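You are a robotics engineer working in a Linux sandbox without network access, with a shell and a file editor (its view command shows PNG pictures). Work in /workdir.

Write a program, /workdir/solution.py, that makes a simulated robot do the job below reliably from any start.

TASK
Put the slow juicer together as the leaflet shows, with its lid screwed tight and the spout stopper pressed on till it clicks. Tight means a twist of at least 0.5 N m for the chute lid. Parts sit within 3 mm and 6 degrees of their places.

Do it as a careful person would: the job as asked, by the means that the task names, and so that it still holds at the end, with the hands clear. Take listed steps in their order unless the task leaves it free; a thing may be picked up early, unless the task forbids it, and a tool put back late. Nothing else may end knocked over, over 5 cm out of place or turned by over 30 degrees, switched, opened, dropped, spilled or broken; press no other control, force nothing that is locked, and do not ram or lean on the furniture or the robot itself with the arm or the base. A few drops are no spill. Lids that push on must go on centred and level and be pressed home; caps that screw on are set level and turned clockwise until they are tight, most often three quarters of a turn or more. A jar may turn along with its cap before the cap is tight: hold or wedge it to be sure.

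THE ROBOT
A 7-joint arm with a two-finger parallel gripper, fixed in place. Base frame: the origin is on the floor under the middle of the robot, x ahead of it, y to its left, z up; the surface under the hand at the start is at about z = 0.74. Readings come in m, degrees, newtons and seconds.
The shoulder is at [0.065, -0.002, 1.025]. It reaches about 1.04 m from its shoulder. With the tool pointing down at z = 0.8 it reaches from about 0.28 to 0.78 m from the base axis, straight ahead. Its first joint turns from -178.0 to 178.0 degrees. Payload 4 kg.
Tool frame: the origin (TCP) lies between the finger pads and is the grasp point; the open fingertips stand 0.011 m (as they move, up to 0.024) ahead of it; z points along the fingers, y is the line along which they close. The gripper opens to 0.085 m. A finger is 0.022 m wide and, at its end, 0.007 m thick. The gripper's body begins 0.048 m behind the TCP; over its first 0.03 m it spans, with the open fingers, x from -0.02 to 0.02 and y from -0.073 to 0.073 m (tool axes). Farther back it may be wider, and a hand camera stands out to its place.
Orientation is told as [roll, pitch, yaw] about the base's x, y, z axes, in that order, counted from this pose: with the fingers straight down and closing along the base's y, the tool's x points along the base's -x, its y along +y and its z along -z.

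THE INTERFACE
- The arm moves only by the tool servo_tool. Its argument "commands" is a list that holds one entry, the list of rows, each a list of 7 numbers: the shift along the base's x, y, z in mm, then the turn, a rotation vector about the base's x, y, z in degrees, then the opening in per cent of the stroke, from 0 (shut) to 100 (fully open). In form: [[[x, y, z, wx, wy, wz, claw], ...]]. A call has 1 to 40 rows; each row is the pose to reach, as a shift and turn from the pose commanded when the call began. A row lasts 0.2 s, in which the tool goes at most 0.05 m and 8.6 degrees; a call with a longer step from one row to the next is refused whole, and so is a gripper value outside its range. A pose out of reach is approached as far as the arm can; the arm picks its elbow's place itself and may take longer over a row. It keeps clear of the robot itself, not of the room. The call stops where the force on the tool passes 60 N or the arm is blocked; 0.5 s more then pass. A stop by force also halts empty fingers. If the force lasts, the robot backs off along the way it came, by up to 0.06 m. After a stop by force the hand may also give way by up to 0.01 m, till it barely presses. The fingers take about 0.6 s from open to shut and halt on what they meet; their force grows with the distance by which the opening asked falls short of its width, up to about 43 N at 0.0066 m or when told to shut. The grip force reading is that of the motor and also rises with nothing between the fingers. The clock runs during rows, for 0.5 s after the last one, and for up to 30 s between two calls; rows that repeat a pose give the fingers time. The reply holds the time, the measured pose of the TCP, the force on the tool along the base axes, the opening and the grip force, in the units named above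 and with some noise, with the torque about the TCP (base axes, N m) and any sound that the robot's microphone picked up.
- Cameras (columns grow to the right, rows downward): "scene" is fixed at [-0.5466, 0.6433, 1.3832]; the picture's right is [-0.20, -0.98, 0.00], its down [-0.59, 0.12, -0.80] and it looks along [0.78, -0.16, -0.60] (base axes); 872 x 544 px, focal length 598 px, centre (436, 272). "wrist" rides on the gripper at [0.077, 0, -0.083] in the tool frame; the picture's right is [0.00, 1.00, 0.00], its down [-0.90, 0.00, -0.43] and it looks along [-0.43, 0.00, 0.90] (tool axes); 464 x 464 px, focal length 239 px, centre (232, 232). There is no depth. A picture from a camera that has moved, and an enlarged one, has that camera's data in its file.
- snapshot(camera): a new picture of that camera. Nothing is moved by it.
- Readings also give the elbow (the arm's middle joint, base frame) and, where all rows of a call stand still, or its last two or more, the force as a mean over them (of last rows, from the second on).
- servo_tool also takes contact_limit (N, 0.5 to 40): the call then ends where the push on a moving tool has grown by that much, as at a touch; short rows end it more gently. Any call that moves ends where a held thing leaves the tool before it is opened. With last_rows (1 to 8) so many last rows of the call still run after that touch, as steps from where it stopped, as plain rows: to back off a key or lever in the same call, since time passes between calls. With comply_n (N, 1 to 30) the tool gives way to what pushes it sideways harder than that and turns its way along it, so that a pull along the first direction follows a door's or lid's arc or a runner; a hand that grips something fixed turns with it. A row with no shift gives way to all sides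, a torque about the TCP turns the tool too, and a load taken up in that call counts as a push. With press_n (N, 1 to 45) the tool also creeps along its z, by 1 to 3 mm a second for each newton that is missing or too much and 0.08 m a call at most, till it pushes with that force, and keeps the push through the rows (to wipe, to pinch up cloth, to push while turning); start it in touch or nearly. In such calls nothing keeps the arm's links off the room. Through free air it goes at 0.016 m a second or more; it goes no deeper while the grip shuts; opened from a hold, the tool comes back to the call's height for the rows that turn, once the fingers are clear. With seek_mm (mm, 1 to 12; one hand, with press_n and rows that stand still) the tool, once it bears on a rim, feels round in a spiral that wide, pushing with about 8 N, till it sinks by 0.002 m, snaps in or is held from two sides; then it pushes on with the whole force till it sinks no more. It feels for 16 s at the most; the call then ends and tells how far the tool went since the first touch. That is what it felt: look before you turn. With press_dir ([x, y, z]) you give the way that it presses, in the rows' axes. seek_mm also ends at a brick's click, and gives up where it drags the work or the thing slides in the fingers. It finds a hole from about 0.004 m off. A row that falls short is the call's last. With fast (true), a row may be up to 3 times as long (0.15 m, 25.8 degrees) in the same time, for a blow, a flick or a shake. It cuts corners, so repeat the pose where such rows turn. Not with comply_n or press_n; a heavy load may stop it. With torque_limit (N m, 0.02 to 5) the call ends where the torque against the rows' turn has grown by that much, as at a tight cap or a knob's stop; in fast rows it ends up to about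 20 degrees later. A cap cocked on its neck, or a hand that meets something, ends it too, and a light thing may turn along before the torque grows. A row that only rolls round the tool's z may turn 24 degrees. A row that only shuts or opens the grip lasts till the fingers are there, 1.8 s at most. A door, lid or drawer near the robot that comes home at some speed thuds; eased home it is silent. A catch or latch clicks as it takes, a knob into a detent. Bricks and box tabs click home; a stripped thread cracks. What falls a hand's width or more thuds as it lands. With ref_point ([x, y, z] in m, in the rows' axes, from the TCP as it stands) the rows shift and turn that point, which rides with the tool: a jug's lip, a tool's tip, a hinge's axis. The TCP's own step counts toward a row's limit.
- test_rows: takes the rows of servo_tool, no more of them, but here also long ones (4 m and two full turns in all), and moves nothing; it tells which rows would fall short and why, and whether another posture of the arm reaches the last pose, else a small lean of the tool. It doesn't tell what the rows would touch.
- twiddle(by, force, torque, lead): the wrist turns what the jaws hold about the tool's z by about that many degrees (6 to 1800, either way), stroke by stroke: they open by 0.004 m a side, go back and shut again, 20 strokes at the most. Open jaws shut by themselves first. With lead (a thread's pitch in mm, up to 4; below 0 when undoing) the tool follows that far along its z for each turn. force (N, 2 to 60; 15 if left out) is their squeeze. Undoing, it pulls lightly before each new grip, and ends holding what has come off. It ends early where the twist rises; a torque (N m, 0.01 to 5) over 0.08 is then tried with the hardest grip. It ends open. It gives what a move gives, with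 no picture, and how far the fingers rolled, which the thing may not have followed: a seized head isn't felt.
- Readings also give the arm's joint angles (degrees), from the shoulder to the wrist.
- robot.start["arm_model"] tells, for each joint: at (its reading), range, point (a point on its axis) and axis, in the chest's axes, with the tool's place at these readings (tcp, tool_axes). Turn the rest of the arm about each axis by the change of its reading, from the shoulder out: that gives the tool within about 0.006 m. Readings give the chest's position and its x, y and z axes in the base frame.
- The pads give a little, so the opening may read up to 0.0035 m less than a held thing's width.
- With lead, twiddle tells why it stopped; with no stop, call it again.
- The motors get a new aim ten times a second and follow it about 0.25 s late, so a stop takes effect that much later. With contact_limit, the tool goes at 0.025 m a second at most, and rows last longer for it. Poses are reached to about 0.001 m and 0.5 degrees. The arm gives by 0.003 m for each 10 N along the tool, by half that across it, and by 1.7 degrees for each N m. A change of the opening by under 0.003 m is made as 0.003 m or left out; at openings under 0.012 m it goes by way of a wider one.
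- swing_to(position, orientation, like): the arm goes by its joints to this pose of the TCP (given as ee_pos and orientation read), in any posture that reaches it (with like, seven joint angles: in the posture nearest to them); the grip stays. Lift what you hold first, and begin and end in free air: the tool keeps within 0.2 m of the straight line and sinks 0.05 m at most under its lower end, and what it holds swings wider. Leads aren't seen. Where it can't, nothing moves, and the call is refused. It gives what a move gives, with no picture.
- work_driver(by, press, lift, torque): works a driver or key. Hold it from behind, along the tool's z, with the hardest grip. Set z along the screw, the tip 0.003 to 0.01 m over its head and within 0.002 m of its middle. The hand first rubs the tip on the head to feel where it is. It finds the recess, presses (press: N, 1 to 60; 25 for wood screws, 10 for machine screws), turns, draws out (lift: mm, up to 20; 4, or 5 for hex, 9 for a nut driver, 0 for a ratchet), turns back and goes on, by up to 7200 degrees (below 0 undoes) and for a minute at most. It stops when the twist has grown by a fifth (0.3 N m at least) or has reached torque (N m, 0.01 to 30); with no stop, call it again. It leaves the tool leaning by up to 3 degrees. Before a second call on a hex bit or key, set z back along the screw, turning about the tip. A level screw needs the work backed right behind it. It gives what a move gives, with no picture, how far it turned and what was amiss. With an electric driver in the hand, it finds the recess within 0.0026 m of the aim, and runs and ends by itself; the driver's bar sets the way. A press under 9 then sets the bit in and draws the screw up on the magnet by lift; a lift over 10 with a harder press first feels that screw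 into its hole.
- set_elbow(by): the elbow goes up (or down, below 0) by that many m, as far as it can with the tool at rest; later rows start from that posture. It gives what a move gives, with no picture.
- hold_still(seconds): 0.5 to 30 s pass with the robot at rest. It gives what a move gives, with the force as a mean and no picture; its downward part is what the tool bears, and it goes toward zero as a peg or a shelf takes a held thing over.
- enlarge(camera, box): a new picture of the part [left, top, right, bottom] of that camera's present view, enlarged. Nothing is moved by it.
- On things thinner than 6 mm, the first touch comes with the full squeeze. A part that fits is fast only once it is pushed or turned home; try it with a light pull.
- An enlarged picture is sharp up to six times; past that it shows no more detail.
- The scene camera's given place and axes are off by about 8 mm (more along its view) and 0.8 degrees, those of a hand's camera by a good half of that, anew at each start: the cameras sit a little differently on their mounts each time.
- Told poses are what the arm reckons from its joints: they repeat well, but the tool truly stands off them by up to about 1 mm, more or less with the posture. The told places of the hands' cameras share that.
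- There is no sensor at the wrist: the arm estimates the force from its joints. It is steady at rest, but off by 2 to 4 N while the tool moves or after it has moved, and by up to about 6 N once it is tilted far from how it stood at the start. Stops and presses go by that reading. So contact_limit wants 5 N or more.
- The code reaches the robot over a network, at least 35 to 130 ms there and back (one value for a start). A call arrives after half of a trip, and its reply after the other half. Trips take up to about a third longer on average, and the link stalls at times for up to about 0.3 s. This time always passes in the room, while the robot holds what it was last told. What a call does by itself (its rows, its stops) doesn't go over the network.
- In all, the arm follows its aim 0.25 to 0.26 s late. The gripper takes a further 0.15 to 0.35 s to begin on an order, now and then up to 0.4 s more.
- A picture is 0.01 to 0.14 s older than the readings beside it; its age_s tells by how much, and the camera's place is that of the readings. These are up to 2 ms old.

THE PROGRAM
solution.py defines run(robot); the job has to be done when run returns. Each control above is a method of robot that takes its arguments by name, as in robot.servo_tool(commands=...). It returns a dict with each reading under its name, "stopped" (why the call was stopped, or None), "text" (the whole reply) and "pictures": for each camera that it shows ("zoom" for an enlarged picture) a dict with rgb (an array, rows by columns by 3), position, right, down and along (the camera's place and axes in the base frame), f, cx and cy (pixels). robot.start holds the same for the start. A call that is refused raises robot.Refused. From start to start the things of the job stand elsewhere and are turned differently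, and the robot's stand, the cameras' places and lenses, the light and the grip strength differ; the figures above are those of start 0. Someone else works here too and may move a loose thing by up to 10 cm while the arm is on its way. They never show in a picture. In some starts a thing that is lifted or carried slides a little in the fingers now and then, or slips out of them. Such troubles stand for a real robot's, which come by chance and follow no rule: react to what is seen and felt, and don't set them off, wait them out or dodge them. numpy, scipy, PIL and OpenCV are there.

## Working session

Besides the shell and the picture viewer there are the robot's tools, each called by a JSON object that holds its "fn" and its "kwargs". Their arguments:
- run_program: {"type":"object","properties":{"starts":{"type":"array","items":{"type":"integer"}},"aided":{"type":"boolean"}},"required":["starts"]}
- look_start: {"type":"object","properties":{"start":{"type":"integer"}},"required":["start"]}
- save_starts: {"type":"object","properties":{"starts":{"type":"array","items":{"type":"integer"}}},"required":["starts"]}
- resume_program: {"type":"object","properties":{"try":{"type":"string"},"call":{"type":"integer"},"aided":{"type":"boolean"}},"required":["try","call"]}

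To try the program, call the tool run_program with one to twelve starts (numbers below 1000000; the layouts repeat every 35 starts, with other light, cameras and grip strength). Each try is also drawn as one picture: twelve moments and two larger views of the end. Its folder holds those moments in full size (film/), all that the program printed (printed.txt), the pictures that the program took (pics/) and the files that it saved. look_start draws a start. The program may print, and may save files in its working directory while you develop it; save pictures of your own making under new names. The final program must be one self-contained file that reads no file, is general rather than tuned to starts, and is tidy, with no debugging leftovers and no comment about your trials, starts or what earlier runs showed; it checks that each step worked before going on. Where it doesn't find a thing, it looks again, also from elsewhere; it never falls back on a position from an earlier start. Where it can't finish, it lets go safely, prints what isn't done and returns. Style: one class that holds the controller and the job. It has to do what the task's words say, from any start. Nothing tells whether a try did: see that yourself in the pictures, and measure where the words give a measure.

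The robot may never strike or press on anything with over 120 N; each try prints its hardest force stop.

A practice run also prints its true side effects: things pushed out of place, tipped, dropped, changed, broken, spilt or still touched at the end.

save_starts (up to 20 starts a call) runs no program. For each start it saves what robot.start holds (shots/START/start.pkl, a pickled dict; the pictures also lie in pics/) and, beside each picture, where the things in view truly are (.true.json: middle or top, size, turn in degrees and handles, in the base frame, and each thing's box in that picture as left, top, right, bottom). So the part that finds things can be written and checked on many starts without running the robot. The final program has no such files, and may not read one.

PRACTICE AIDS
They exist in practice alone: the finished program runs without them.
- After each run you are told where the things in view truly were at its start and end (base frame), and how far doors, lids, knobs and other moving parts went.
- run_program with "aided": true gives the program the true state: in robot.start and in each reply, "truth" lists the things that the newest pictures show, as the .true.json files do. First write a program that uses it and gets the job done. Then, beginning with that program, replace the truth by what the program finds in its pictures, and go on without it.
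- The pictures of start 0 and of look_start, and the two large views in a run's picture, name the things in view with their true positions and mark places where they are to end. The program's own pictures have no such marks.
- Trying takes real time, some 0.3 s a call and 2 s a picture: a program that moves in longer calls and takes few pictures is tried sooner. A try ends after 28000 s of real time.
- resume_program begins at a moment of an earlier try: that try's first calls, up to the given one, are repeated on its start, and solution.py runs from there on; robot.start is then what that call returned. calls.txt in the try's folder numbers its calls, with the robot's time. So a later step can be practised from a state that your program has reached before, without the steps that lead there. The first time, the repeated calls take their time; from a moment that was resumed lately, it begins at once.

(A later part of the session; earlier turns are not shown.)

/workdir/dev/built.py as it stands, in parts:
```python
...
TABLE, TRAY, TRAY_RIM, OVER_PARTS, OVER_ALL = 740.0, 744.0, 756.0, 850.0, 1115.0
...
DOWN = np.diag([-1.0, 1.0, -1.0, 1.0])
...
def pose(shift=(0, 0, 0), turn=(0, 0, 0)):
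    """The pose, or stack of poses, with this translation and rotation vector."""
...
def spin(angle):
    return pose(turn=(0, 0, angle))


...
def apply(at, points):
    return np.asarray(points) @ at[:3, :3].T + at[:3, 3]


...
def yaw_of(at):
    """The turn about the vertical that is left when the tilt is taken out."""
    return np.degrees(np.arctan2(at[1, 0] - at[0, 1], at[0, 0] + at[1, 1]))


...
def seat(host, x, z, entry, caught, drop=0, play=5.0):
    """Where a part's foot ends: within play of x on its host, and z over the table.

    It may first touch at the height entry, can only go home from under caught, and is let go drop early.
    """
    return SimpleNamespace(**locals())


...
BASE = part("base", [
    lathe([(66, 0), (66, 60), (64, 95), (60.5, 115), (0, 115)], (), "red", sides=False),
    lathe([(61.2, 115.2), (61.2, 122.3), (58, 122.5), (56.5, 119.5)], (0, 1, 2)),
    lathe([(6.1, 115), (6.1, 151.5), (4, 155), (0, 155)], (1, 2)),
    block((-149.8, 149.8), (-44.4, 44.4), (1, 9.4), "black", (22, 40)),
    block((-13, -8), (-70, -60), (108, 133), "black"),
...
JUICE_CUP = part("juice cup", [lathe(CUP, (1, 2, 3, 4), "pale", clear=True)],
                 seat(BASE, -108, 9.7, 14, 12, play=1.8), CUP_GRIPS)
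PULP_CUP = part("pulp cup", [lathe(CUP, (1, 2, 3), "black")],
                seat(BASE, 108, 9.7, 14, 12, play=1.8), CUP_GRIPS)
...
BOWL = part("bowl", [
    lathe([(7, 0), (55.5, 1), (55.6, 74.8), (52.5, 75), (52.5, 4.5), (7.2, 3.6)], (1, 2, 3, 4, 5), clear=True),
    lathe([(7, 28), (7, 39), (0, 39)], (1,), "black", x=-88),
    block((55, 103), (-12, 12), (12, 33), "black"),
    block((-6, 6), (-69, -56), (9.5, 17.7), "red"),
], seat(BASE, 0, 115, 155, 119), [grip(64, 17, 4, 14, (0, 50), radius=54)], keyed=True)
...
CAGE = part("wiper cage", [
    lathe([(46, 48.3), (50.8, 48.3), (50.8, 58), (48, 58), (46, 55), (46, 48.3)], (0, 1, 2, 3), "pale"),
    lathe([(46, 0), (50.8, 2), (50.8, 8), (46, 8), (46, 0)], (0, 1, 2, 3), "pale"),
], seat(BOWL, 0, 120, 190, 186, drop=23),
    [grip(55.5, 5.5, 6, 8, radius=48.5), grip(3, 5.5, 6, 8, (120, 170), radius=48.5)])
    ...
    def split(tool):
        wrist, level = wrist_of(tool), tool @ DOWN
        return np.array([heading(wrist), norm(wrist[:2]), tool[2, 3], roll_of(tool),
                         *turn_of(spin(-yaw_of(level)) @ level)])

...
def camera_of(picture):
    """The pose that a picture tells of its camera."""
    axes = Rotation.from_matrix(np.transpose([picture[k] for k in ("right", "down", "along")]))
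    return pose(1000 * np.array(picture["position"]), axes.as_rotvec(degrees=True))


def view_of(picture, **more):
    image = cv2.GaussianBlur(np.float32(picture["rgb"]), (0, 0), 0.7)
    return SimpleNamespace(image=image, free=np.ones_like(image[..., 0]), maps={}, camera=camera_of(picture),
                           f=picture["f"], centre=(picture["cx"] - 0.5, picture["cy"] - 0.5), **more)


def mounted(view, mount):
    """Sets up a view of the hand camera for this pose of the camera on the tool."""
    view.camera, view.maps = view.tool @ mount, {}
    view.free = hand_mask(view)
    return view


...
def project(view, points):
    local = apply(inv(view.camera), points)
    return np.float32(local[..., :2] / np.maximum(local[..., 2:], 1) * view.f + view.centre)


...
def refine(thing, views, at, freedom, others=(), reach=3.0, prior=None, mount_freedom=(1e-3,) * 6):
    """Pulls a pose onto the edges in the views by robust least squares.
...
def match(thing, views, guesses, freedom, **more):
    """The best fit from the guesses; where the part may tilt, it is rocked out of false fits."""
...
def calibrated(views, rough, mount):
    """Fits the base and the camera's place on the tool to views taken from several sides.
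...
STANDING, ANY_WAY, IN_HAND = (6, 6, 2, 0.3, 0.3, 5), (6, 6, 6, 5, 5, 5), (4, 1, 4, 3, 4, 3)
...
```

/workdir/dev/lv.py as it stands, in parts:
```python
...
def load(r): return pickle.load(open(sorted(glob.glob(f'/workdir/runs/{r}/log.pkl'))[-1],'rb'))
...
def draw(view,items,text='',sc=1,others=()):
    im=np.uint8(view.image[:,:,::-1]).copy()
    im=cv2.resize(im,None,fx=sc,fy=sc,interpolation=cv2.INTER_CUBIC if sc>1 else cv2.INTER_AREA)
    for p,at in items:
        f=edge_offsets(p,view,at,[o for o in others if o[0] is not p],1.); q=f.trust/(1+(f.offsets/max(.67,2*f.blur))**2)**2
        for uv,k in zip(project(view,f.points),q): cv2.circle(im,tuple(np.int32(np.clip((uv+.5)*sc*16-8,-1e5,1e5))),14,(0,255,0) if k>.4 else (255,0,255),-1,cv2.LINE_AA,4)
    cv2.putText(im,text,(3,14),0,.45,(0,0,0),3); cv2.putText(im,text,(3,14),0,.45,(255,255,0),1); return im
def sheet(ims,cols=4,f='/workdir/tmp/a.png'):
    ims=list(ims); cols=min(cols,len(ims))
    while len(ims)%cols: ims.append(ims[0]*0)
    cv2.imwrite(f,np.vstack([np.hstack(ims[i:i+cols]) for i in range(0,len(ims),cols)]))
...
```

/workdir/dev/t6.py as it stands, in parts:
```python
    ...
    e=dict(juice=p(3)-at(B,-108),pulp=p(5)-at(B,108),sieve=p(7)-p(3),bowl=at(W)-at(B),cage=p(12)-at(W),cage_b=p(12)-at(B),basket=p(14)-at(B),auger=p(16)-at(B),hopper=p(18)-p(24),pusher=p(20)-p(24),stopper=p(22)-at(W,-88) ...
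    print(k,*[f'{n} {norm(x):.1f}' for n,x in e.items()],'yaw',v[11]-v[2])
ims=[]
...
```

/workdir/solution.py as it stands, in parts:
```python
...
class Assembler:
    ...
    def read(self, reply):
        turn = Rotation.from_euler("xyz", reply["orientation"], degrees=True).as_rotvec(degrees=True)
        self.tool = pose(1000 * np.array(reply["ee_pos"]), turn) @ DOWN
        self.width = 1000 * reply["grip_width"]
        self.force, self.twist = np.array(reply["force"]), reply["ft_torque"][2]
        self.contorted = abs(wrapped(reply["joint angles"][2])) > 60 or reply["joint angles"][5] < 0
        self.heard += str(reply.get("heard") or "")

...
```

View /workdir/tmp/a.png

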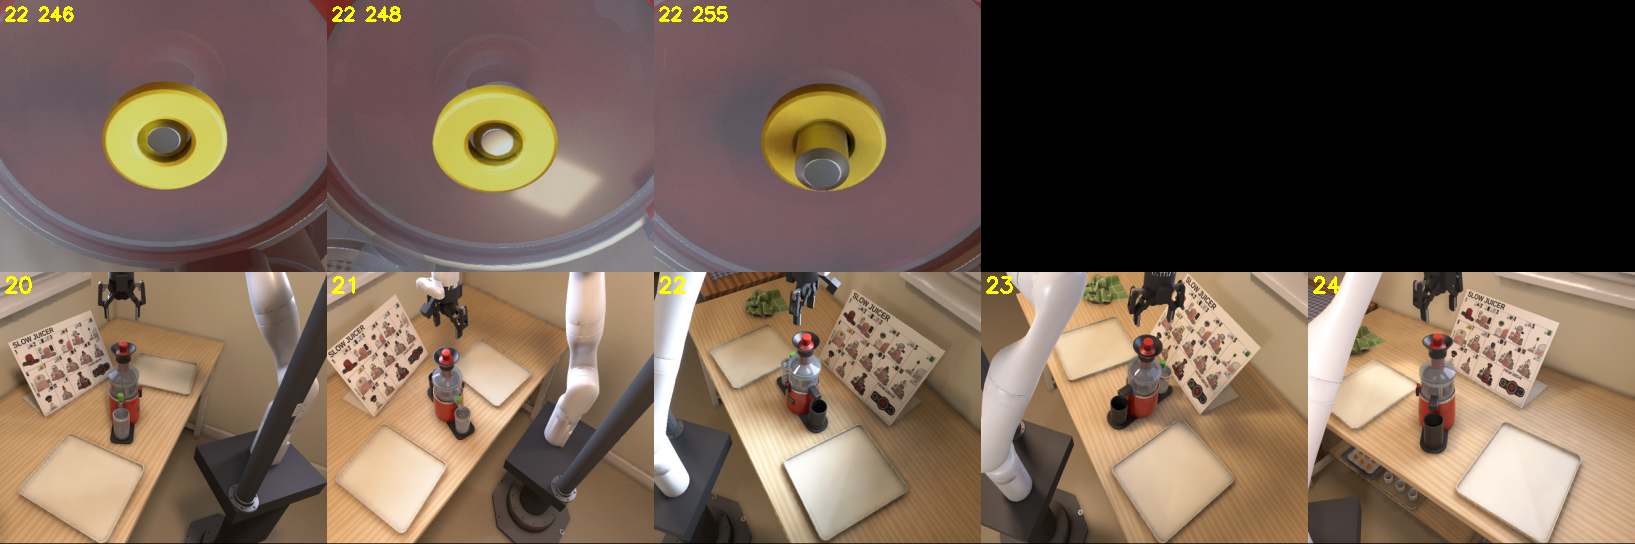

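```bash
cd /workdir && cat runs/045_start23/pics/008_zoom.json; cat > dev/t7.py <<'EOF'
from lv import *
import json
def views(d):
    out={}
    for f in sorted(glob.glob(f'/workdir/runs/{d}/pics/*.png')):
        if 'scene' in f: continue
        j=json.load(open(f[:-3]+'json')); j['rgb']=cv2.imread(f)[...,::-1]; out[f.split('/')[-1][:-4]]=j
    return out
def setup(d,x,y,yaw):
    J=views(d); c0=camera_of(J['000_wrist']); told=np.eye(4); told[:3,:3]=(inv(DOWN)@c0)[:3,:3]; told[:3,3]=(77,0,-83)
    mk=lambda k,m:mounted(view_of(J[k],tool=camera_of(J[k])@inv(told),opening=85.3),m)
    ks=list(J)[2:10]; wide=[mk(k,told) for k in ks[::2]]; close=[mk(k,told) for k in ks[1::2]]
    rough=pose((x,y,TABLE),(0,0,yaw))@pose((0,2,0))
    at,m=calibrated(close,rough,told); vs=[mounted(v,m) for v in close+wide]
    fit=match(BASE,vs,[(0,at@spin(yaw))],(20,20,.3,.05,.05,5),mount_freedom=(10,10,10,1,1,1)); m=m@fit.nudge
    print(d,'base',fit.at[:3,3],yaw_of(fit.at),'rounded truth',rough[:3,3],fit.quality)
    return J,(lambda k:mk(k,m)),fit.at
def aimed(J,mk,thing,at):
    o=[]
    for k in J:
        if 'zoom' in k:
            v=mk(k); p=apply(at,thing.middle)
            if norm(project(v,p)-232)<15 and abs(v.f*(thing.size+25)/norm(p-v.camera[:3,3])-232)<25: o.append((k,v))
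    return o
ims=[]
J,mk,B=setup('045_start23',364,425,-124)
for th in (JUICE_CUP,PULP_CUP):
    at=B@pose((th.seat.x,0,th.seat.z)); a=aimed(J,mk,th,at); vs=[v for _,v in a]
    f=refine(th,vs,at,STANDING,[(BASE,B)]); b=refine(BASE,vs,B,STANDING,[(th,f.at)])
    print(th.name,[k for k,_ in a],'vs first base fit',(inv(B)@f.at)[:3,3],'vs base in same pictures',(inv(b.at)@f.at)[:3,3],yaw_of(b.at),f.quality,b.quality)
    if th is JUICE_CUP: ims+=[draw(v,[],k) for k,v in a]
J,mk,B=setup('045_start21',476,188,-18)
at=B@pose((0,0,120)); a=aimed(J,mk,CAGE,at); vs=[v for _,v in a]
f=refine(CAGE,vs,at,STANDING); w=refine(BOWL,vs,B@pose((0,0,115),(0,0,-2)),STANDING,[(CAGE,f.at)],reach=1.5)
print('cage',[k for k,_ in a],'vs base',(f.at-B)[:3,3],'vs bowl',(f.at-w.at)[:3,3],f.quality,w.quality)
ims+=[draw(v,[],k) for k,v in a]; sheet(ims)
EOF
dev/py dev/t7.py
```

```text
{"position": [0.2714, 0.4485, 1.1586], "right": [0.2679, 0.9634, 0.002], "down": [0.8698, -0.2428, 0.4297], "along": [0.4145, -0.1134, -0.903], "f": 637.7, "cx": 234.7, "cy": 330.7, "age_s": 0.034}045_start23 base [366.51 425.14 740.  ] -124.91213305731968 rounded truth [365.66 423.88 740.  ] 0.6345711777646693
juice cup ['065_zoom', '068_zoom'] vs first base fit [-109.21    0.05    9.64] vs base in same pictures [-109.6     1.17    9.34] -124.92740282059114 0.6497028560727038 0.6268396857419024
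pulp cup ['094_zoom', '097_zoom'] vs first base fit [107.28   0.09   9.68] vs base in same pictures [107.07  -0.92   9.6 ] -124.91848475595279 0.7439588942220823 0.649301063546945
045_start21 base [476.24 189.23 740.  ] -17.71127497167472 rounded truth [476.62 189.9  740.  ] 0.6271184618865959
cage ['256_zoom', '258_zoom', '281_zoom', '283_zoom'] vs base [ -0.28  -0.31 119.6 ] vs bowl [-1.65 -0.46  4.73] 0.47046319373768397 0.4993950768927696
```

View /workdir/tmp/a.png

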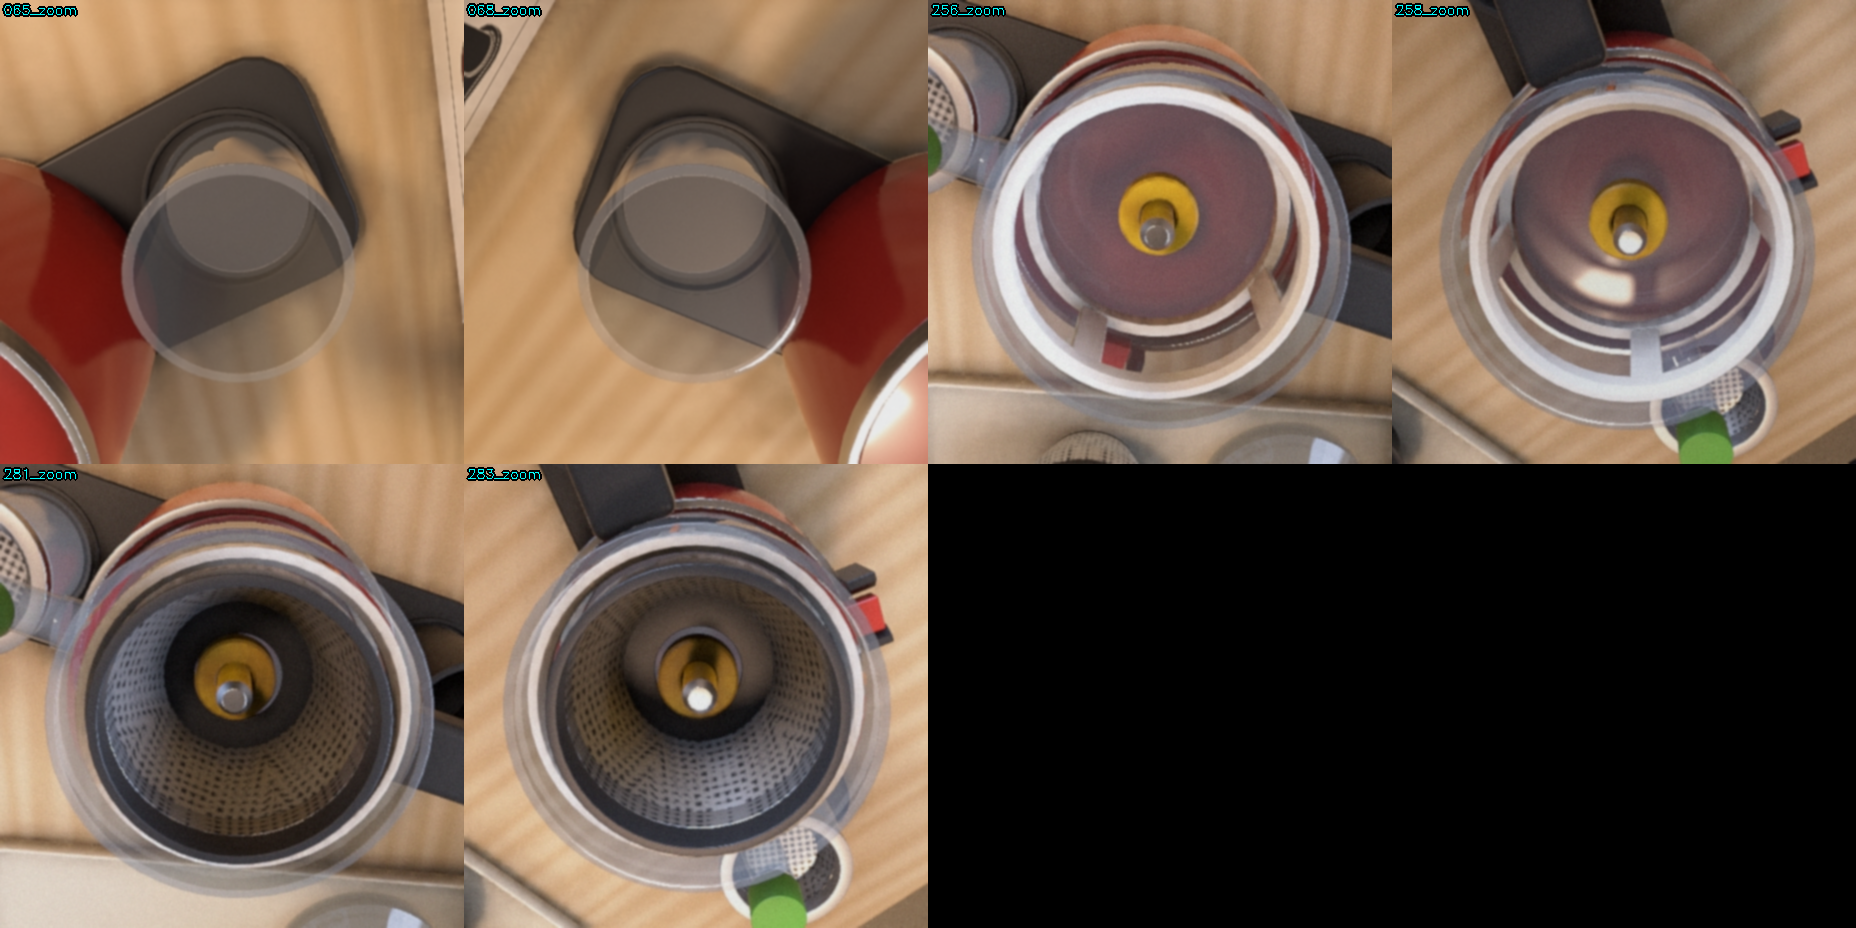

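{"fn": "run_program", "kwargs": {"starts": [350009,700001,525003,875004,105007,980008,245011,630014,420017,770019]}}

```text
start 350009: the program ran to its end; ended at 584 s after 366 calls; force stops 0; side effects: none; picture: runs/047_start350009/film.png
truly, at the start (base frame, m): juicer base middle [0.354, 0.54, 0.817], turned -116.0 degrees; juice cup middle [0.013, 0.798, 0.786], turned -37.0 degrees; pulp cup middle [-0.047, 0.722, 0.786], turned -37.0 degrees; foam sieve middle [0.081, 0.619, 0.756], turned -37.0 degrees; juicer bowl middle [0.137, 0.834, 0.781], turned -37.0 degrees; shaft seal middle [0.015, 0.668, 0.75], turned -37.0 degrees; wiper cage middle [0.593, 0.272, 0.773], turned -46.0 degrees; strainer basket middle [0.453, 0.332, 0.777], turned -46.0 degrees; pressing auger middle [0.452, 0.227, 0.774], turned -46.0 degrees; feed hopper middle [0.133, 0.7, 0.764], turned -37.0 degrees; fruit pusher middle [0.524, 0.178, 0.792], turned -46.0 degrees; spout stopper middle [0.043, 0.719, 0.753], turned -37.0 degrees; chute lid middle [0.559, 0.416, 0.784], turned -46.0 degrees
truly, at the end (base frame, m): juicer base middle [0.354, 0.54, 0.817], turned -116.0 degrees; juice cup middle [0.403, 0.637, 0.792], turned -83.0 degrees; pulp cup middle [0.31, 0.443, 0.792], turned -73.0 degrees; foam sieve middle [0.405, 0.636, 0.831], turned -53.0 degrees; juicer bowl middle [0.351, 0.542, 0.893], turned -118.0 degrees; wiper cage middle [0.356, 0.54, 0.889], turned -12.0 degrees; strainer basket middle [0.356, 0.541, 0.893], turned -35.0 degrees; pressing auger middle [0.357, 0.539, 0.902], turned -23.0 degrees; feed hopper middle [0.356, 0.538, 1.006], turned -62.0 degrees; fruit pusher middle [0.356, 0.538, 0.994], turned 6.0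 degrees; spout stopper middle [0.397, 0.616, 0.898], turned -103.0 degrees; chute lid middle [0.356, 0.538, 0.96], turned -165.0 degrees
The juicer is put together.

start 700001: the program ran to its end; ended at 573 s after 357 calls; force stops 0; side effects: none; picture: runs/047_start700001/film.png
truly, at the start (base frame, m): juicer base middle [0.406, 0.508, 0.817], turned 36.0 degrees; juice cup middle [0.103, 0.703, 0.786], turned -42.0 degrees; pulp cup middle [0.036, 0.633, 0.786], turned -42.0 degrees; foam sieve middle [0.154, 0.518, 0.756], turned -42.0 degrees; juicer bowl middle [0.231, 0.727, 0.781], turned -42.0 degrees; shaft seal middle [0.093, 0.573, 0.75], turned -42.0 degrees; wiper cage middle [0.69, 0.181, 0.773], turned -44.0 degrees; strainer basket middle [0.548, 0.235, 0.777], turned -44.0 degrees; pressing auger middle [0.551, 0.131, 0.774], turned -44.0 degrees; feed hopper middle [0.213, 0.594, 0.764], turned -42.0 degrees; fruit pusher middle [0.625, 0.085, 0.792], turned -44.0 degrees; spout stopper middle [0.126, 0.621, 0.753], turned -42.0 degrees; chute lid middle [0.65, 0.324, 0.784], turned -44.0 degrees; juicer tray middle [0.63, 0.219, 0.748], turned -44.0 degrees
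truly, at the end (base frame, m): juicer base middle [0.406, 0.508, 0.817], turned 36.0 degrees; juice cup middle [0.316, 0.446, 0.792], turned -68.0 degrees; pulp cup middle [0.492, 0.572, 0.792], turned -77.0 degrees; foam sieve middle [0.317, 0.446, 0.831], turned -77.0 degrees; juicer bowl middle [0.408, 0.504, 0.893], turned 34.0 degrees; wiper cage middle [0.405, 0.511, 0.889], turned 0.0 degrees; strainer basket middle [0.405, 0.511, 0.893], turned -31.0 degrees; pressing auger middle [0.404, 0.509, 0.902], turned -8.0 degrees; feed hopper middle [0.405, 0.51, 1.006], turned -66.0 degrees; fruit pusher middle [0.405, 0.511, 0.994], turned 3.0 degrees; spout stopper middle [0.332, 0.461, 0.898], turned -96.0 degrees; chute lid middle [0.405, 0.51, 0.96], turned -164.0 degrees
The juicer is put together.

start 525003: the program ran to its end; ended at 560 s after 367 calls; force stops 0; side effects: none; picture: runs/047_start525003/film.png
truly, at the start (base frame, m): juicer base middle [0.334, 0.519, 0.817], turned -151.0 degrees; juice cup middle [0.018, 0.749, 0.786], turned -51.0 degrees; pulp cup middle [-0.059, 0.69, 0.786], turned -51.0 degrees; foam sieve middle [0.039, 0.559, 0.756], turned -51.0 degrees; juicer bowl middle [0.147, 0.753, 0.781], turned -51.0 degrees; shaft seal middle [-0.013, 0.623, 0.75], turned -51.0 degrees; wiper cage middle [0.602, 0.227, 0.773], turned -53.0 degrees; strainer basket middle [0.47, 0.303, 0.777], turned -53.0 degrees; pressing auger middle [0.457, 0.199, 0.774], turned -53.0 degrees; feed hopper middle [0.109, 0.624, 0.764], turned -51.0 degrees; fruit pusher middle [0.522, 0.142, 0.792], turned -53.0 degrees; spout stopper middle [0.028, 0.665, 0.753], turned -51.0 degrees; chute lid middle [0.586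, 0.374, 0.784], turned -53.0 degrees; juicer bowl tray middle [0.079, 0.696, 0.748], turned -51.0 degrees
truly, at the end (base frame, m): juicer base middle [0.334, 0.519, 0.817], turned -151.0 degrees; juice cup middle [0.428, 0.571, 0.792], turned -95.0 degrees; pulp cup middle [0.241, 0.464, 0.792], turned -89.0 degrees; foam sieve middle [0.428, 0.571, 0.831], turned -82.0 degrees; juicer bowl middle [0.331, 0.524, 0.893], turned -153.0 degrees; wiper cage middle [0.335, 0.517, 0.889], turned -44.0 degrees; strainer basket middle [0.335, 0.517, 0.893], turned -54.0 degrees; pressing auger middle [0.334, 0.517, 0.902], turned -14.0 degrees; feed hopper middle [0.334, 0.518, 1.006], turned -71.0 degrees; fruit pusher middle [0.334, 0.518, 0.994], turned -4.0 degrees; spout stopper middle [0.412, 0.558, 0.898], turned -99.0 degrees; chute lid middle [0.333, 0.518, 0.96], turned -165.0 degrees
The juicer is put together.

start 875004: the program ran to its end; ended at 579 s after 360 calls; force stops 0; side effects: none; picture: runs/047_start875004/film.png
truly, at the start (base frame, m): juicer base middle [0.382, 0.454, 0.817], turned 21.0 degrees; juice cup middle [0.073, 0.753, 0.786], turned -41.0 degrees; pulp cup middle [0.007, 0.682, 0.786], turned -41.0 degrees; foam sieve middle [0.126, 0.569, 0.756], turned -41.0 degrees; juicer bowl middle [0.2, 0.779, 0.781], turned -41.0 degrees; shaft seal middle [0.064, 0.623, 0.75], turned -41.0 degrees; wiper cage middle [0.666, 0.226, 0.773], turned -52.0 degrees; strainer basket middle [0.532, 0.299, 0.777], turned -52.0 degrees; pressing auger middle [0.522, 0.195, 0.774], turned -52.0 degrees; feed hopper middle [0.184, 0.646, 0.764], turned -41.0 degrees; fruit pusher middle [0.589, 0.139, 0.792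], turned -52.0 degrees; spout stopper middle [0.097, 0.672, 0.753], turned -41.0 degrees; chute lid middle [0.646, 0.373, 0.784], turned -52.0 degrees
truly, at the end (base frame, m): juicer base middle [0.382, 0.454, 0.817], turned 21.0 degrees; juice cup middle [0.279, 0.418, 0.792], turned -81.0 degrees; pulp cup middle [0.482, 0.496, 0.792], turned -81.0 degrees; foam sieve middle [0.279, 0.419, 0.831], turned -61.0 degrees; juicer bowl middle [0.383, 0.451, 0.893], turned 20.0 degrees; wiper cage middle [0.383, 0.457, 0.889], turned 5.0 degrees; strainer basket middle [0.382, 0.458, 0.893], turned -40.0 degrees; pressing auger middle [0.381, 0.457, 0.902], turned -21.0 degrees; feed hopper middle [0.381, 0.458, 1.006], turned -60.0 degrees; fruit pusher middle [0.381, 0.458, 0.994], turned -11.0 degrees; spout stopper middle [0.299, 0.428, 0.898], turned -111.0 degrees; chute lid middle [0.382, 0.457, 0.96], turned -166.0 degrees
The juicer is put together.

start 105007: the program ran to its end; ended at 599 s after 364 calls; force stops 0; side effects: none; picture: runs/047_start105007/film.png
truly, at the start (base frame, m): juicer base middle [0.294, 0.55, 0.817], turned -126.0 degrees; juice cup middle [0.019, 0.761, 0.786], turned -46.0 degrees; pulp cup middle [-0.052, 0.696, 0.786], turned -46.0 degrees; foam sieve middle [0.057, 0.573, 0.756], turned -46.0 degrees; juicer bowl middle [0.148, 0.776, 0.781], turned -46.0 degrees; shaft seal middle [0.0, 0.632, 0.75], turned -46.0 degrees; wiper cage middle [0.582, 0.215, 0.773], turned -64.0 degrees; strainer basket middle [0.467, 0.315, 0.777], turned -64.0 degrees; pressing auger middle [0.434, 0.216, 0.774], turned -64.0 degrees; feed hopper middle [0.121, 0.644, 0.764], turned -46.0 degrees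; fruit pusher middle [0.487, 0.147, 0.792], turned -64.0 degrees; spout stopper middle [0.036, 0.678, 0.753], turned -46.0 degrees; chute lid middle [0.593, 0.363, 0.784], turned -64.0 degrees
truly, at the end (base frame, m): juicer base middle [0.294, 0.55, 0.817], turned -126.0 degrees; juice cup middle [0.359, 0.636, 0.792], turned -72.0 degrees; pulp cup middle [0.231, 0.462, 0.792], turned -72.0 degrees; foam sieve middle [0.359, 0.637, 0.831], turned -72.0 degrees; juicer bowl middle [0.29, 0.553, 0.893], turned -128.0 degrees; wiper cage middle [0.294, 0.547, 0.889], turned -32.0 degrees; strainer basket middle [0.295, 0.548, 0.893], turned -22.0 degrees; pressing auger middle [0.296, 0.549, 0.902], turned -21.0 degrees; feed hopper middle [0.294, 0.547, 1.006], turned -62.0 degrees; fruit pusher middle [0.294, 0.548, 0.994], turned -30.0 degrees; spout stopper middle [0.349, 0.617, 0.898], turned -94.0 degrees; chute lid middle [0.294, 0.547, 0.96], turned -176.0 degrees; juicer leaflet middle [0.551, 0.737, 0.873], turned -50.0 degrees
The juicer is put together.

start 980008: the program ran to its end; ended at 559 s after 356 calls; force stops 0; side effects: none; picture: runs/047_start980008/film.png
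truly, at the start (base frame, m): juicer base middle [0.276, 0.465, 0.817], turned 49.0 degrees; juice cup middle [-0.06, 0.752, 0.786], turned -40.0 degrees; pulp cup middle [-0.124, 0.678, 0.786], turned -40.0 degrees; foam sieve middle [-0.001, 0.569, 0.756], turned -40.0 degrees; juicer bowl middle [0.066, 0.781, 0.781], turned -40.0 degrees; shaft seal middle [-0.064, 0.621, 0.75], turned -40.0 degrees; wiper cage middle [0.56, 0.186, 0.773], turned -40.0 degrees; strainer basket middle [0.414, 0.231, 0.777], turned -40.0 degrees; pressing auger middle [0.424, 0.127, 0.774], turned -40.0 degrees; feed hopper middle [0.055, 0.647, 0.764], turned -40.0 degrees; fruit pusher middle [0.5, 0.086, 0.792], turned -40.0 degrees; spout stopper middle [-0.033, 0.671, 0.753], turned -40.0 degrees; chute lid middle [0.511, 0.326, 0.784], turned -40.0 degrees
truly, at the end (base frame, m): juicer base middle [0.277, 0.465, 0.817], turned 49.0 degrees; juice cup middle [0.204, 0.386, 0.792], turned -70.0 degrees; pulp cup middle [0.345, 0.549, 0.792], turned -80.0 degrees; foam sieve middle [0.204, 0.386, 0.831], turned -73.0 degrees; juicer bowl middle [0.28, 0.462, 0.893], turned 47.0 degrees; wiper cage middle [0.276, 0.468, 0.889], turned 8.0 degrees; strainer basket middle [0.276, 0.467, 0.893], turned 8.0 degrees; pressing auger middle [0.276, 0.467, 0.902], turned 9.0 degrees; feed hopper middle [0.276, 0.468, 1.006], turned -50.0 degrees; fruit pusher middle [0.276, 0.468, 0.994], turned -4.0 degrees; spout stopper middle [0.216, 0.403, 0.898], turned -79.0 degrees; chute lid middle [0.276, 0.467, 0.96], turned -157.0 degrees
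The juicer is put together.

start 245011: the program ran to its end; ended at 632 s after 382 calls; force stops 0; side effects: none; picture: runs/047_start245011/film.png
truly, at the start (base frame, m): juicer base middle [0.277, 0.535, 0.817], turned -177.0 degrees; juice cup middle [-0.011, 0.795, 0.786], turned -45.0 degrees; pulp cup middle [-0.081, 0.728, 0.786], turned -45.0 degrees; foam sieve middle [0.031, 0.608, 0.756], turned -45.0 degrees; juicer bowl middle [0.118, 0.813, 0.781], turned -45.0 degrees; shaft seal middle [-0.027, 0.666, 0.75], turned -45.0 degrees; wiper cage middle [0.571, 0.272, 0.773], turned -43.0 degrees; strainer basket middle [0.428, 0.324, 0.777], turned -43.0 degrees; pressing auger middle [0.433, 0.219, 0.774], turned -43.0 degrees; feed hopper middle [0.094, 0.681, 0.764], turned -45.0 degrees; fruit pusher middle [0.508, 0.174, 0.792], turned -43.0 degrees; spout stopper middle [0.008, 0.713, 0.753], turned -45.0 degrees; chute lid middle [0.529, 0.414, 0.784], turned -43.0 degrees
truly, at the end (base frame, m): juicer base middle [0.277, 0.535, 0.817], turned -177.0 degrees; juice cup middle [0.385, 0.54, 0.792], turned -126.0 degrees; pulp cup middle [0.17, 0.527, 0.792], turned -111.0 degrees; foam sieve middle [0.385, 0.539, 0.831], turned -94.0 degrees; juicer bowl middle [0.277, 0.539, 0.893], turned -179.0 degrees; wiper cage middle [0.276, 0.533, 0.889], turned -40.0 degrees; strainer basket middle [0.277, 0.534, 0.893], turned -62.0 degrees; pressing auger middle [0.277, 0.532, 0.902], turned -4.0 degrees; feed hopper middle [0.276, 0.532, 1.006], turned -62.0 degrees; fruit pusher middle [0.276, 0.533, 0.994], turned 1.0 degrees; spout stopper middle [0.364, 0.534, 0.898], turned -132.0 degrees; chute lid middle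 [0.276, 0.533, 0.96], turned -153.0 degrees
Trying again: the juice cup has moved.
The juicer is put together.

start 630014: the program ran to its end; ended at 586 s after 374 calls; force stops 0; side effects: none; picture: runs/047_start630014/film.png
truly, at the start (base frame, m): juicer base middle [0.337, 0.443, 0.817], turned 54.0 degrees; juice cup middle [0.055, 0.71, 0.786], turned -51.0 degrees; pulp cup middle [-0.022, 0.65, 0.786], turned -51.0 degrees; foam sieve middle [0.077, 0.519, 0.756], turned -51.0 degrees; juicer bowl middle [0.185, 0.714, 0.781], turned -51.0 degrees; shaft seal middle [0.026, 0.582, 0.75], turned -51.0 degrees; wiper cage middle [0.629, 0.168, 0.773], turned -44.0 degrees; strainer basket middle [0.487, 0.223, 0.777], turned -44.0 degrees; pressing auger middle [0.49, 0.118, 0.774], turned -44.0 degrees; feed hopper middle [0.147, 0.585, 0.764], turned -51.0 degrees; fruit pusher middle [0.563, 0.072, 0.792], turned -44.0 degrees; spout stopper middle [0.066, 0.625, 0.753], turned -51.0 degrees; chute lid middle [0.59, 0.311, 0.784], turned -44.0 degrees
truly, at the end (base frame, m): juicer base middle [0.337, 0.443, 0.817], turned 54.0 degrees; juice cup middle [0.271, 0.358, 0.792], turned -58.0 degrees; pulp cup middle [0.4, 0.533, 0.792], turned -97.0 degrees; foam sieve middle [0.272, 0.359, 0.831], turned -80.0 degrees; juicer bowl middle [0.34, 0.441, 0.893], turned 52.0 degrees; wiper cage middle [0.336, 0.445, 0.889], turned 20.0 degrees; strainer basket middle [0.335, 0.445, 0.893], turned 27.0 degrees; pressing auger middle [0.335, 0.444, 0.902], turned -6.0 degrees; feed hopper middle [0.335, 0.446, 1.006], turned -67.0 degrees; fruit pusher middle [0.335, 0.447, 0.994], turned 9.0 degrees; spout stopper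 middle [0.281, 0.377, 0.898], turned -98.0 degrees; chute lid middle [0.335, 0.446, 0.96], turned -166.0 degrees; juicer leaflet middle [0.582, 0.637, 0.873], turned -50.0 degrees
Trying again: the juice cup has moved.
The juicer is put together.

start 420017: the program ran to its end; ended at 613 s after 385 calls; force stops 0; side effects: none; picture: runs/047_start420017/film.png
truly, at the start (base frame, m): juicer base middle [0.321, 0.569, 0.817], turned 15.0 degrees; juice cup middle [0.038, 0.817, 0.786], turned -47.0 degrees; pulp cup middle [-0.035, 0.753, 0.786], turned -47.0 degrees; foam sieve middle [0.072, 0.628, 0.756], turned -47.0 degrees; juicer bowl middle [0.167, 0.829, 0.781], turned -47.0 degrees; shaft seal middle [0.016, 0.689, 0.75], turned -47.0 degrees; wiper cage middle [0.579, 0.288, 0.773], turned -45.0 degrees; strainer basket middle [0.438, 0.345, 0.777], turned -45.0 degrees; pressing auger middle [0.439, 0.241, 0.774], turned -45.0 degrees; feed hopper middle [0.138, 0.698, 0.764], turned -47.0 degrees; fruit pusher middle [0.512, 0.193, 0.792], turned -45.0 degrees; spout stopper middle [0.054, 0.734, 0.753], turned -47.0 degrees; chute lid middle [0.542, 0.432, 0.784], turned -45.0 degrees
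truly, at the end (base frame, m): juicer base middle [0.321, 0.569, 0.817], turned 15.0 degrees; juice cup middle [0.215, 0.543, 0.792], turned -73.0 degrees; foam sieve middle [0.214, 0.544, 0.831], turned -88.0 degrees; juicer bowl middle [0.321, 0.565, 0.893], turned 13.0 degrees; wiper cage middle [0.321, 0.573, 0.889], turned -21.0 degrees; strainer basket middle [0.321, 0.572, 0.893], turned -21.0 degrees; pressing auger middle [0.319, 0.571, 0.902], turned -11.0 degrees; feed hopper middle [0.32, 0.572, 1.006], turned -61.0 degrees; fruit pusher middle [0.32, 0.573, 0.994], turned -9.0 degrees; spout stopper middle [0.235, 0.552, 0.898], turned -125.0 degrees; chute lid middle [0.321, 0.572, 0.96], turned -160.0 degrees
Trying again: the juice cup has moved.
The juicer is put together.

start 770019: the program ran to its end; ended at 570 s after 354 calls; force stops 0; side effects: none; picture: runs/047_start770019/film.png
truly, at the start (base frame, m): juicer base middle [0.457, 0.091, 0.817], turned 167.0 degrees; juice cup middle [0.423, 0.531, 0.786], turned -90.0 degrees; pulp cup middle [0.326, 0.533, 0.786], turned -90.0 degrees; foam sieve middle [0.319, 0.369, 0.756], turned -90.0 degrees; juicer bowl middle [0.526, 0.452, 0.781], turned -90.0 degrees; shaft seal middle [0.319, 0.451, 0.75], turned -90.0 degrees; wiper cage middle [0.485, -0.26, 0.773], turned -90.0 degrees; strainer basket middle [0.425, -0.12, 0.777], turned -90.0 degrees; pressing auger middle [0.352, -0.195, 0.774], turned -90.0 degrees; feed hopper middle [0.415, 0.376, 0.764], turned -90.0 degrees; fruit pusher middle [0.37, -0.28, 0.792], turned -90.0 degrees; spout stopper middle [0.377, 0.459, 0.753], turned -90.0 degrees; chute lid middle [0.56, -0.132, 0.784], turned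 -90.0 degrees; juicer tray middle [0.47, -0.19, 0.748], turned -90.0 degrees
truly, at the end (base frame, m): juicer base middle [0.457, 0.091, 0.817], turned 167.0 degrees; juice cup middle [0.561, 0.065, 0.792], turned -143.0 degrees; pulp cup middle [0.351, 0.113, 0.792], turned -145.0 degrees; foam sieve middle [0.561, 0.065, 0.831], turned -143.0 degrees; juicer bowl middle [0.459, 0.096, 0.893], turned 165.0 degrees; wiper cage middle [0.457, 0.09, 0.889], turned -69.0 degrees; strainer basket middle [0.457, 0.091, 0.893], turned -55.0 degrees; pressing auger middle [0.456, 0.089, 0.902], turned -43.0 degrees; feed hopper middle [0.455, 0.089, 1.006], turned -113.0 degrees; fruit pusher middle [0.455, 0.089, 0.994], turned -23.0 degrees; spout stopper middle [0.541, 0.067, 0.898], turned -156.0 degrees; chute lid middle [0.456, 0.09, 0.96], turned 157.0 degrees
The juicer is put together.
```

```bash
cd /workdir && cat > dev/t8.py <<'EOF'
exec(open('/workdir/dev/t7.py').read().split('ims=[]')[0])
D={350009:"354 540 -116 403 637 310 443 405 636 351 542 -118 356 540 356 541 357 539 356 538 356 538 397 616 356 538",
700001:"406 508 36 316 446 492 572 317 446 408 504 34 405 511 405 511 404 509 405 510 405 511 332 461 405 510",
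525003:"334 519 -151 428 571 241 464 428 571 331 524 -153 335 517 335 517 334 517 334 518 334 518 412 558 333 518",
875004:"382 454 21 279 418 482 496 279 419 383 451 20 383 457 382 458 381 457 381 458 381 458 299 428 382 457",
105007:"294 550 -126 359 636 231 462 359 637 290 553 -128 294 547 295 548 296 549 294 547 294 548 349 617 294 547",
980008:"277 465 49 204 386 345 549 204 386 280 462 47 276 468 276 467 276 467 276 468 276 468 216 403 276 467",
245011:"277 535 -177 385 540 170 527 385 539 277 539 -179 276 533 277 534 277 532 276 532 276 533 364 534 276 533",
630014:"337 443 54 271 358 400 533 272 359 340 441 52 336 445 335 445 335 444 335 446 335 447 281 377 335 446",
420017:"321 569 15 215 543 nan nan 214 544 321 565 13 321 573 321 572 319 571 320 572 320 573 235 552 321 572",
770019:"457 91 167 561 65 351 113 561 65 459 96 165 457 90 457 91 456 89 455 89 455 89 541 67 456 90"}
ims=[]
for k,s in D.items():
    v=np.array(s.split(),float); B=pose((*v[:2],0),(0,0,v[2]))@pose((0,2,0)); W=pose((*v[9:11],0),(0,0,v[11]))@pose((0,6.7,0))
    at=lambda M,x=0:apply(M,(x,0,0))[:2]; p=lambda i:v[i:i+2]
    e=dict(juice=p(3)-at(B,-108),pulp=p(5)-at(B,108),sieve=p(7)-p(3),bowl=at(W)-at(B),cage=p(12)-at(W),cage_b=p(12)-at(B),basket=p(14)-at(B),auger=p(16)-at(B),hopper=p(18)-p(24),pusher=p(20)-p(24),stopper=p(22)-at(W,-88),lid=p(24)-at(W))
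    print(k,*[f'{n} {norm(x):.1f}' for n,x in e.items()],'yaw',v[11]-v[2])
    im=cv2.resize(cv2.imread(sorted(glob.glob(f'/workdir/runs/047_start{k}/film/*'))[-1])[:,109:763],(327,272),interpolation=cv2.INTER_AREA); cv2.putText(im,str(k),(4,20),0,.7,(0,255,255),2); ims.append(im)
J,mk,B=setup('047_start420017',321,569,15)
th=PULP_CUP; at=B@pose((th.seat.x,0,th.seat.z)); a=aimed(J,mk,th,at); vs=[v for _,v in a]
f=refine(th,vs,at,STANDING,[(BASE,B)]); print([k for k,_ in a],(inv(B)@f.at)[:3,3])
ims.append(cv2.resize(draw(vs[-1],[],'420017 pulp cup'),(327,272)))
ims.append(cv2.resize(cv2.imread('/workdir/runs/047_start420017/film.png')[600:1000,760:1160],(327,272)))
sheet(ims,4)
EOF
dev/py dev/t8.py; cmp solution.py runs/047_start770019/solution.py && echo same
```

```text
350009 juice 0.8 pulp 1.8 sieve 2.2 bowl 1.1 cage 1.5 cage_b 0.9 basket 1.9 auger 1.2 hopper 0.0 pusher 0.0 stopper 1.3 lid 1.3 yaw -2.0
700001 juice 1.5 pulp 1.1 sieve 1.0 bowl 0.6 cage 1.6 cage_b 1.4 basket 1.4 auger 1.0 hopper 0.0 pusher 1.0 stopper 1.0 lid 0.9 yaw -2.0
525003 juice 2.0 pulp 1.0 sieve 0.0 bowl 1.2 cage 1.4 cage_b 0.3 basket 0.3 auger 1.0 hopper 1.0 pusher 1.0 stopper 0.5 lid 1.0 yaw -2.0
875004 juice 1.7 pulp 1.4 sieve 1.0 bowl 1.5 cage 2.3 cage_b 2.1 basket 2.3 auger 1.2 hopper 1.4 pusher 1.4 stopper 1.3 lid 1.3 yaw -1.0
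105007 juice 0.2 pulp 1.3 sieve 1.0 bowl 0.3 cage 2.3 cage_b 2.4 basket 1.0 auger 0.4 hopper 0.0 pusher 1.0 stopper 1.3 lid 2.3 yaw -2.0
980008 juice 1.4 pulp 1.8 sieve 0.0 bowl 0.5 cage 1.7 cage_b 1.8 basket 0.9 auger 0.9 hopper 1.0 pusher 1.0 stopper 1.2 lid 1.0 yaw -2.0
245011 juice 1.3 pulp 0.8 sieve 1.0 bowl 0.7 cage 1.3 cage_b 1.1 basket 1.0 auger 1.0 hopper 1.0 pusher 0.0 stopper 1.1 lid 1.3 yaw -2.0
630014 juice 1.5 pulp 1.8 sieve 1.4 bowl 1.2 cage 1.3 cage_b 1.0 basket 0.9 auger 0.4 hopper 0.0 pusher 1.0 stopper 1.3 lid 0.9 yaw -2.0
420017 juice 1.2 pulp nan sieve 1.4 bowl 1.2 cage 2.1 cage_b 2.1 basket 1.2 auger 1.5 hopper 1.0 pusher 1.4 stopper 1.3 lid 1.6 yaw -2.0
770019 juice 0.8 pulp 0.5 sieve 0.0 bowl 0.9 cage 0.5 cage_b 1.1 basket 2.0 auger 0.6 hopper 1.4 pusher 1.4 stopper 1.3 lid 1.4 yaw -2.0
047_start420017 base [319.37 571.31 740.07] 15.068675615240833 rounded truth [320.48 570.93 740.  ] 0.6498616593982698
['121_zoom', '124_zoom'] [107.47   1.85   9.9 ]
same
```

View /workdir/tmp/a.png

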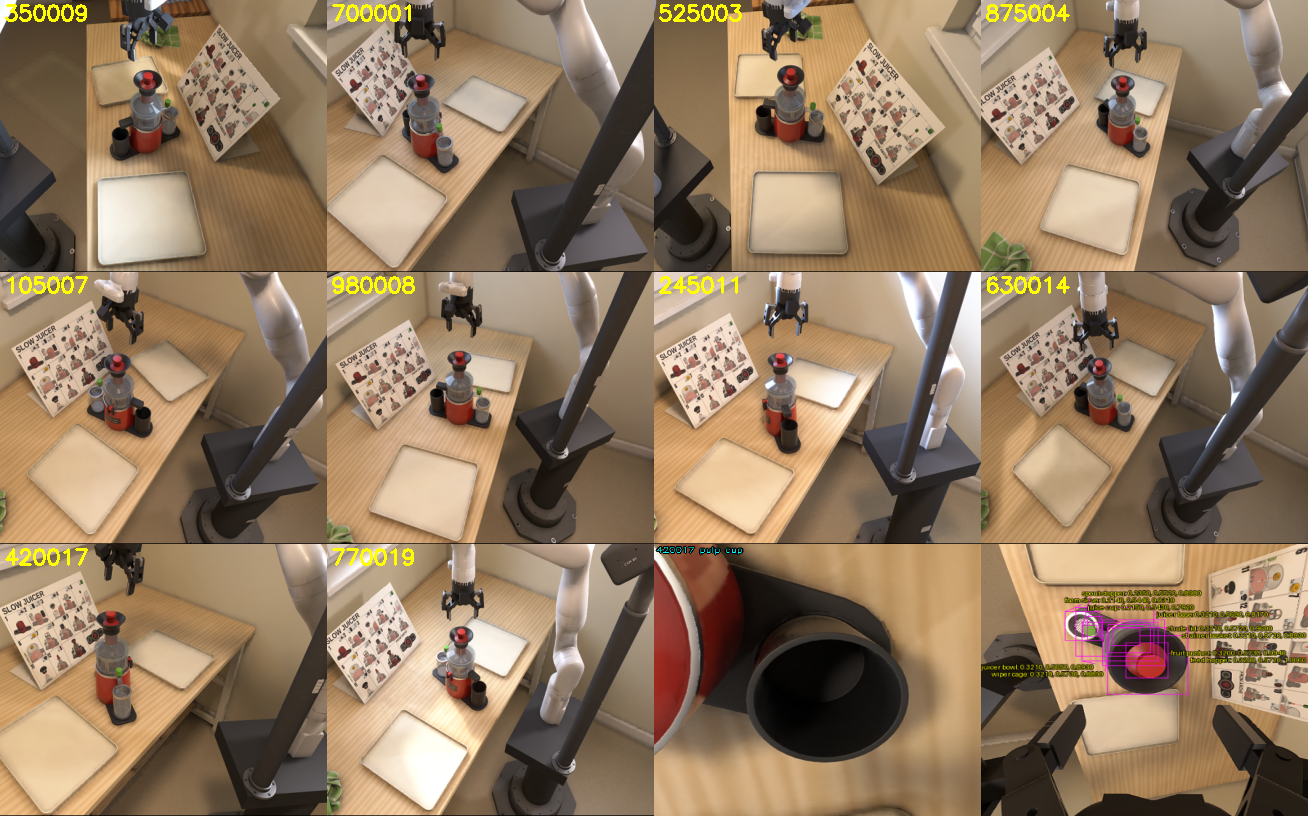

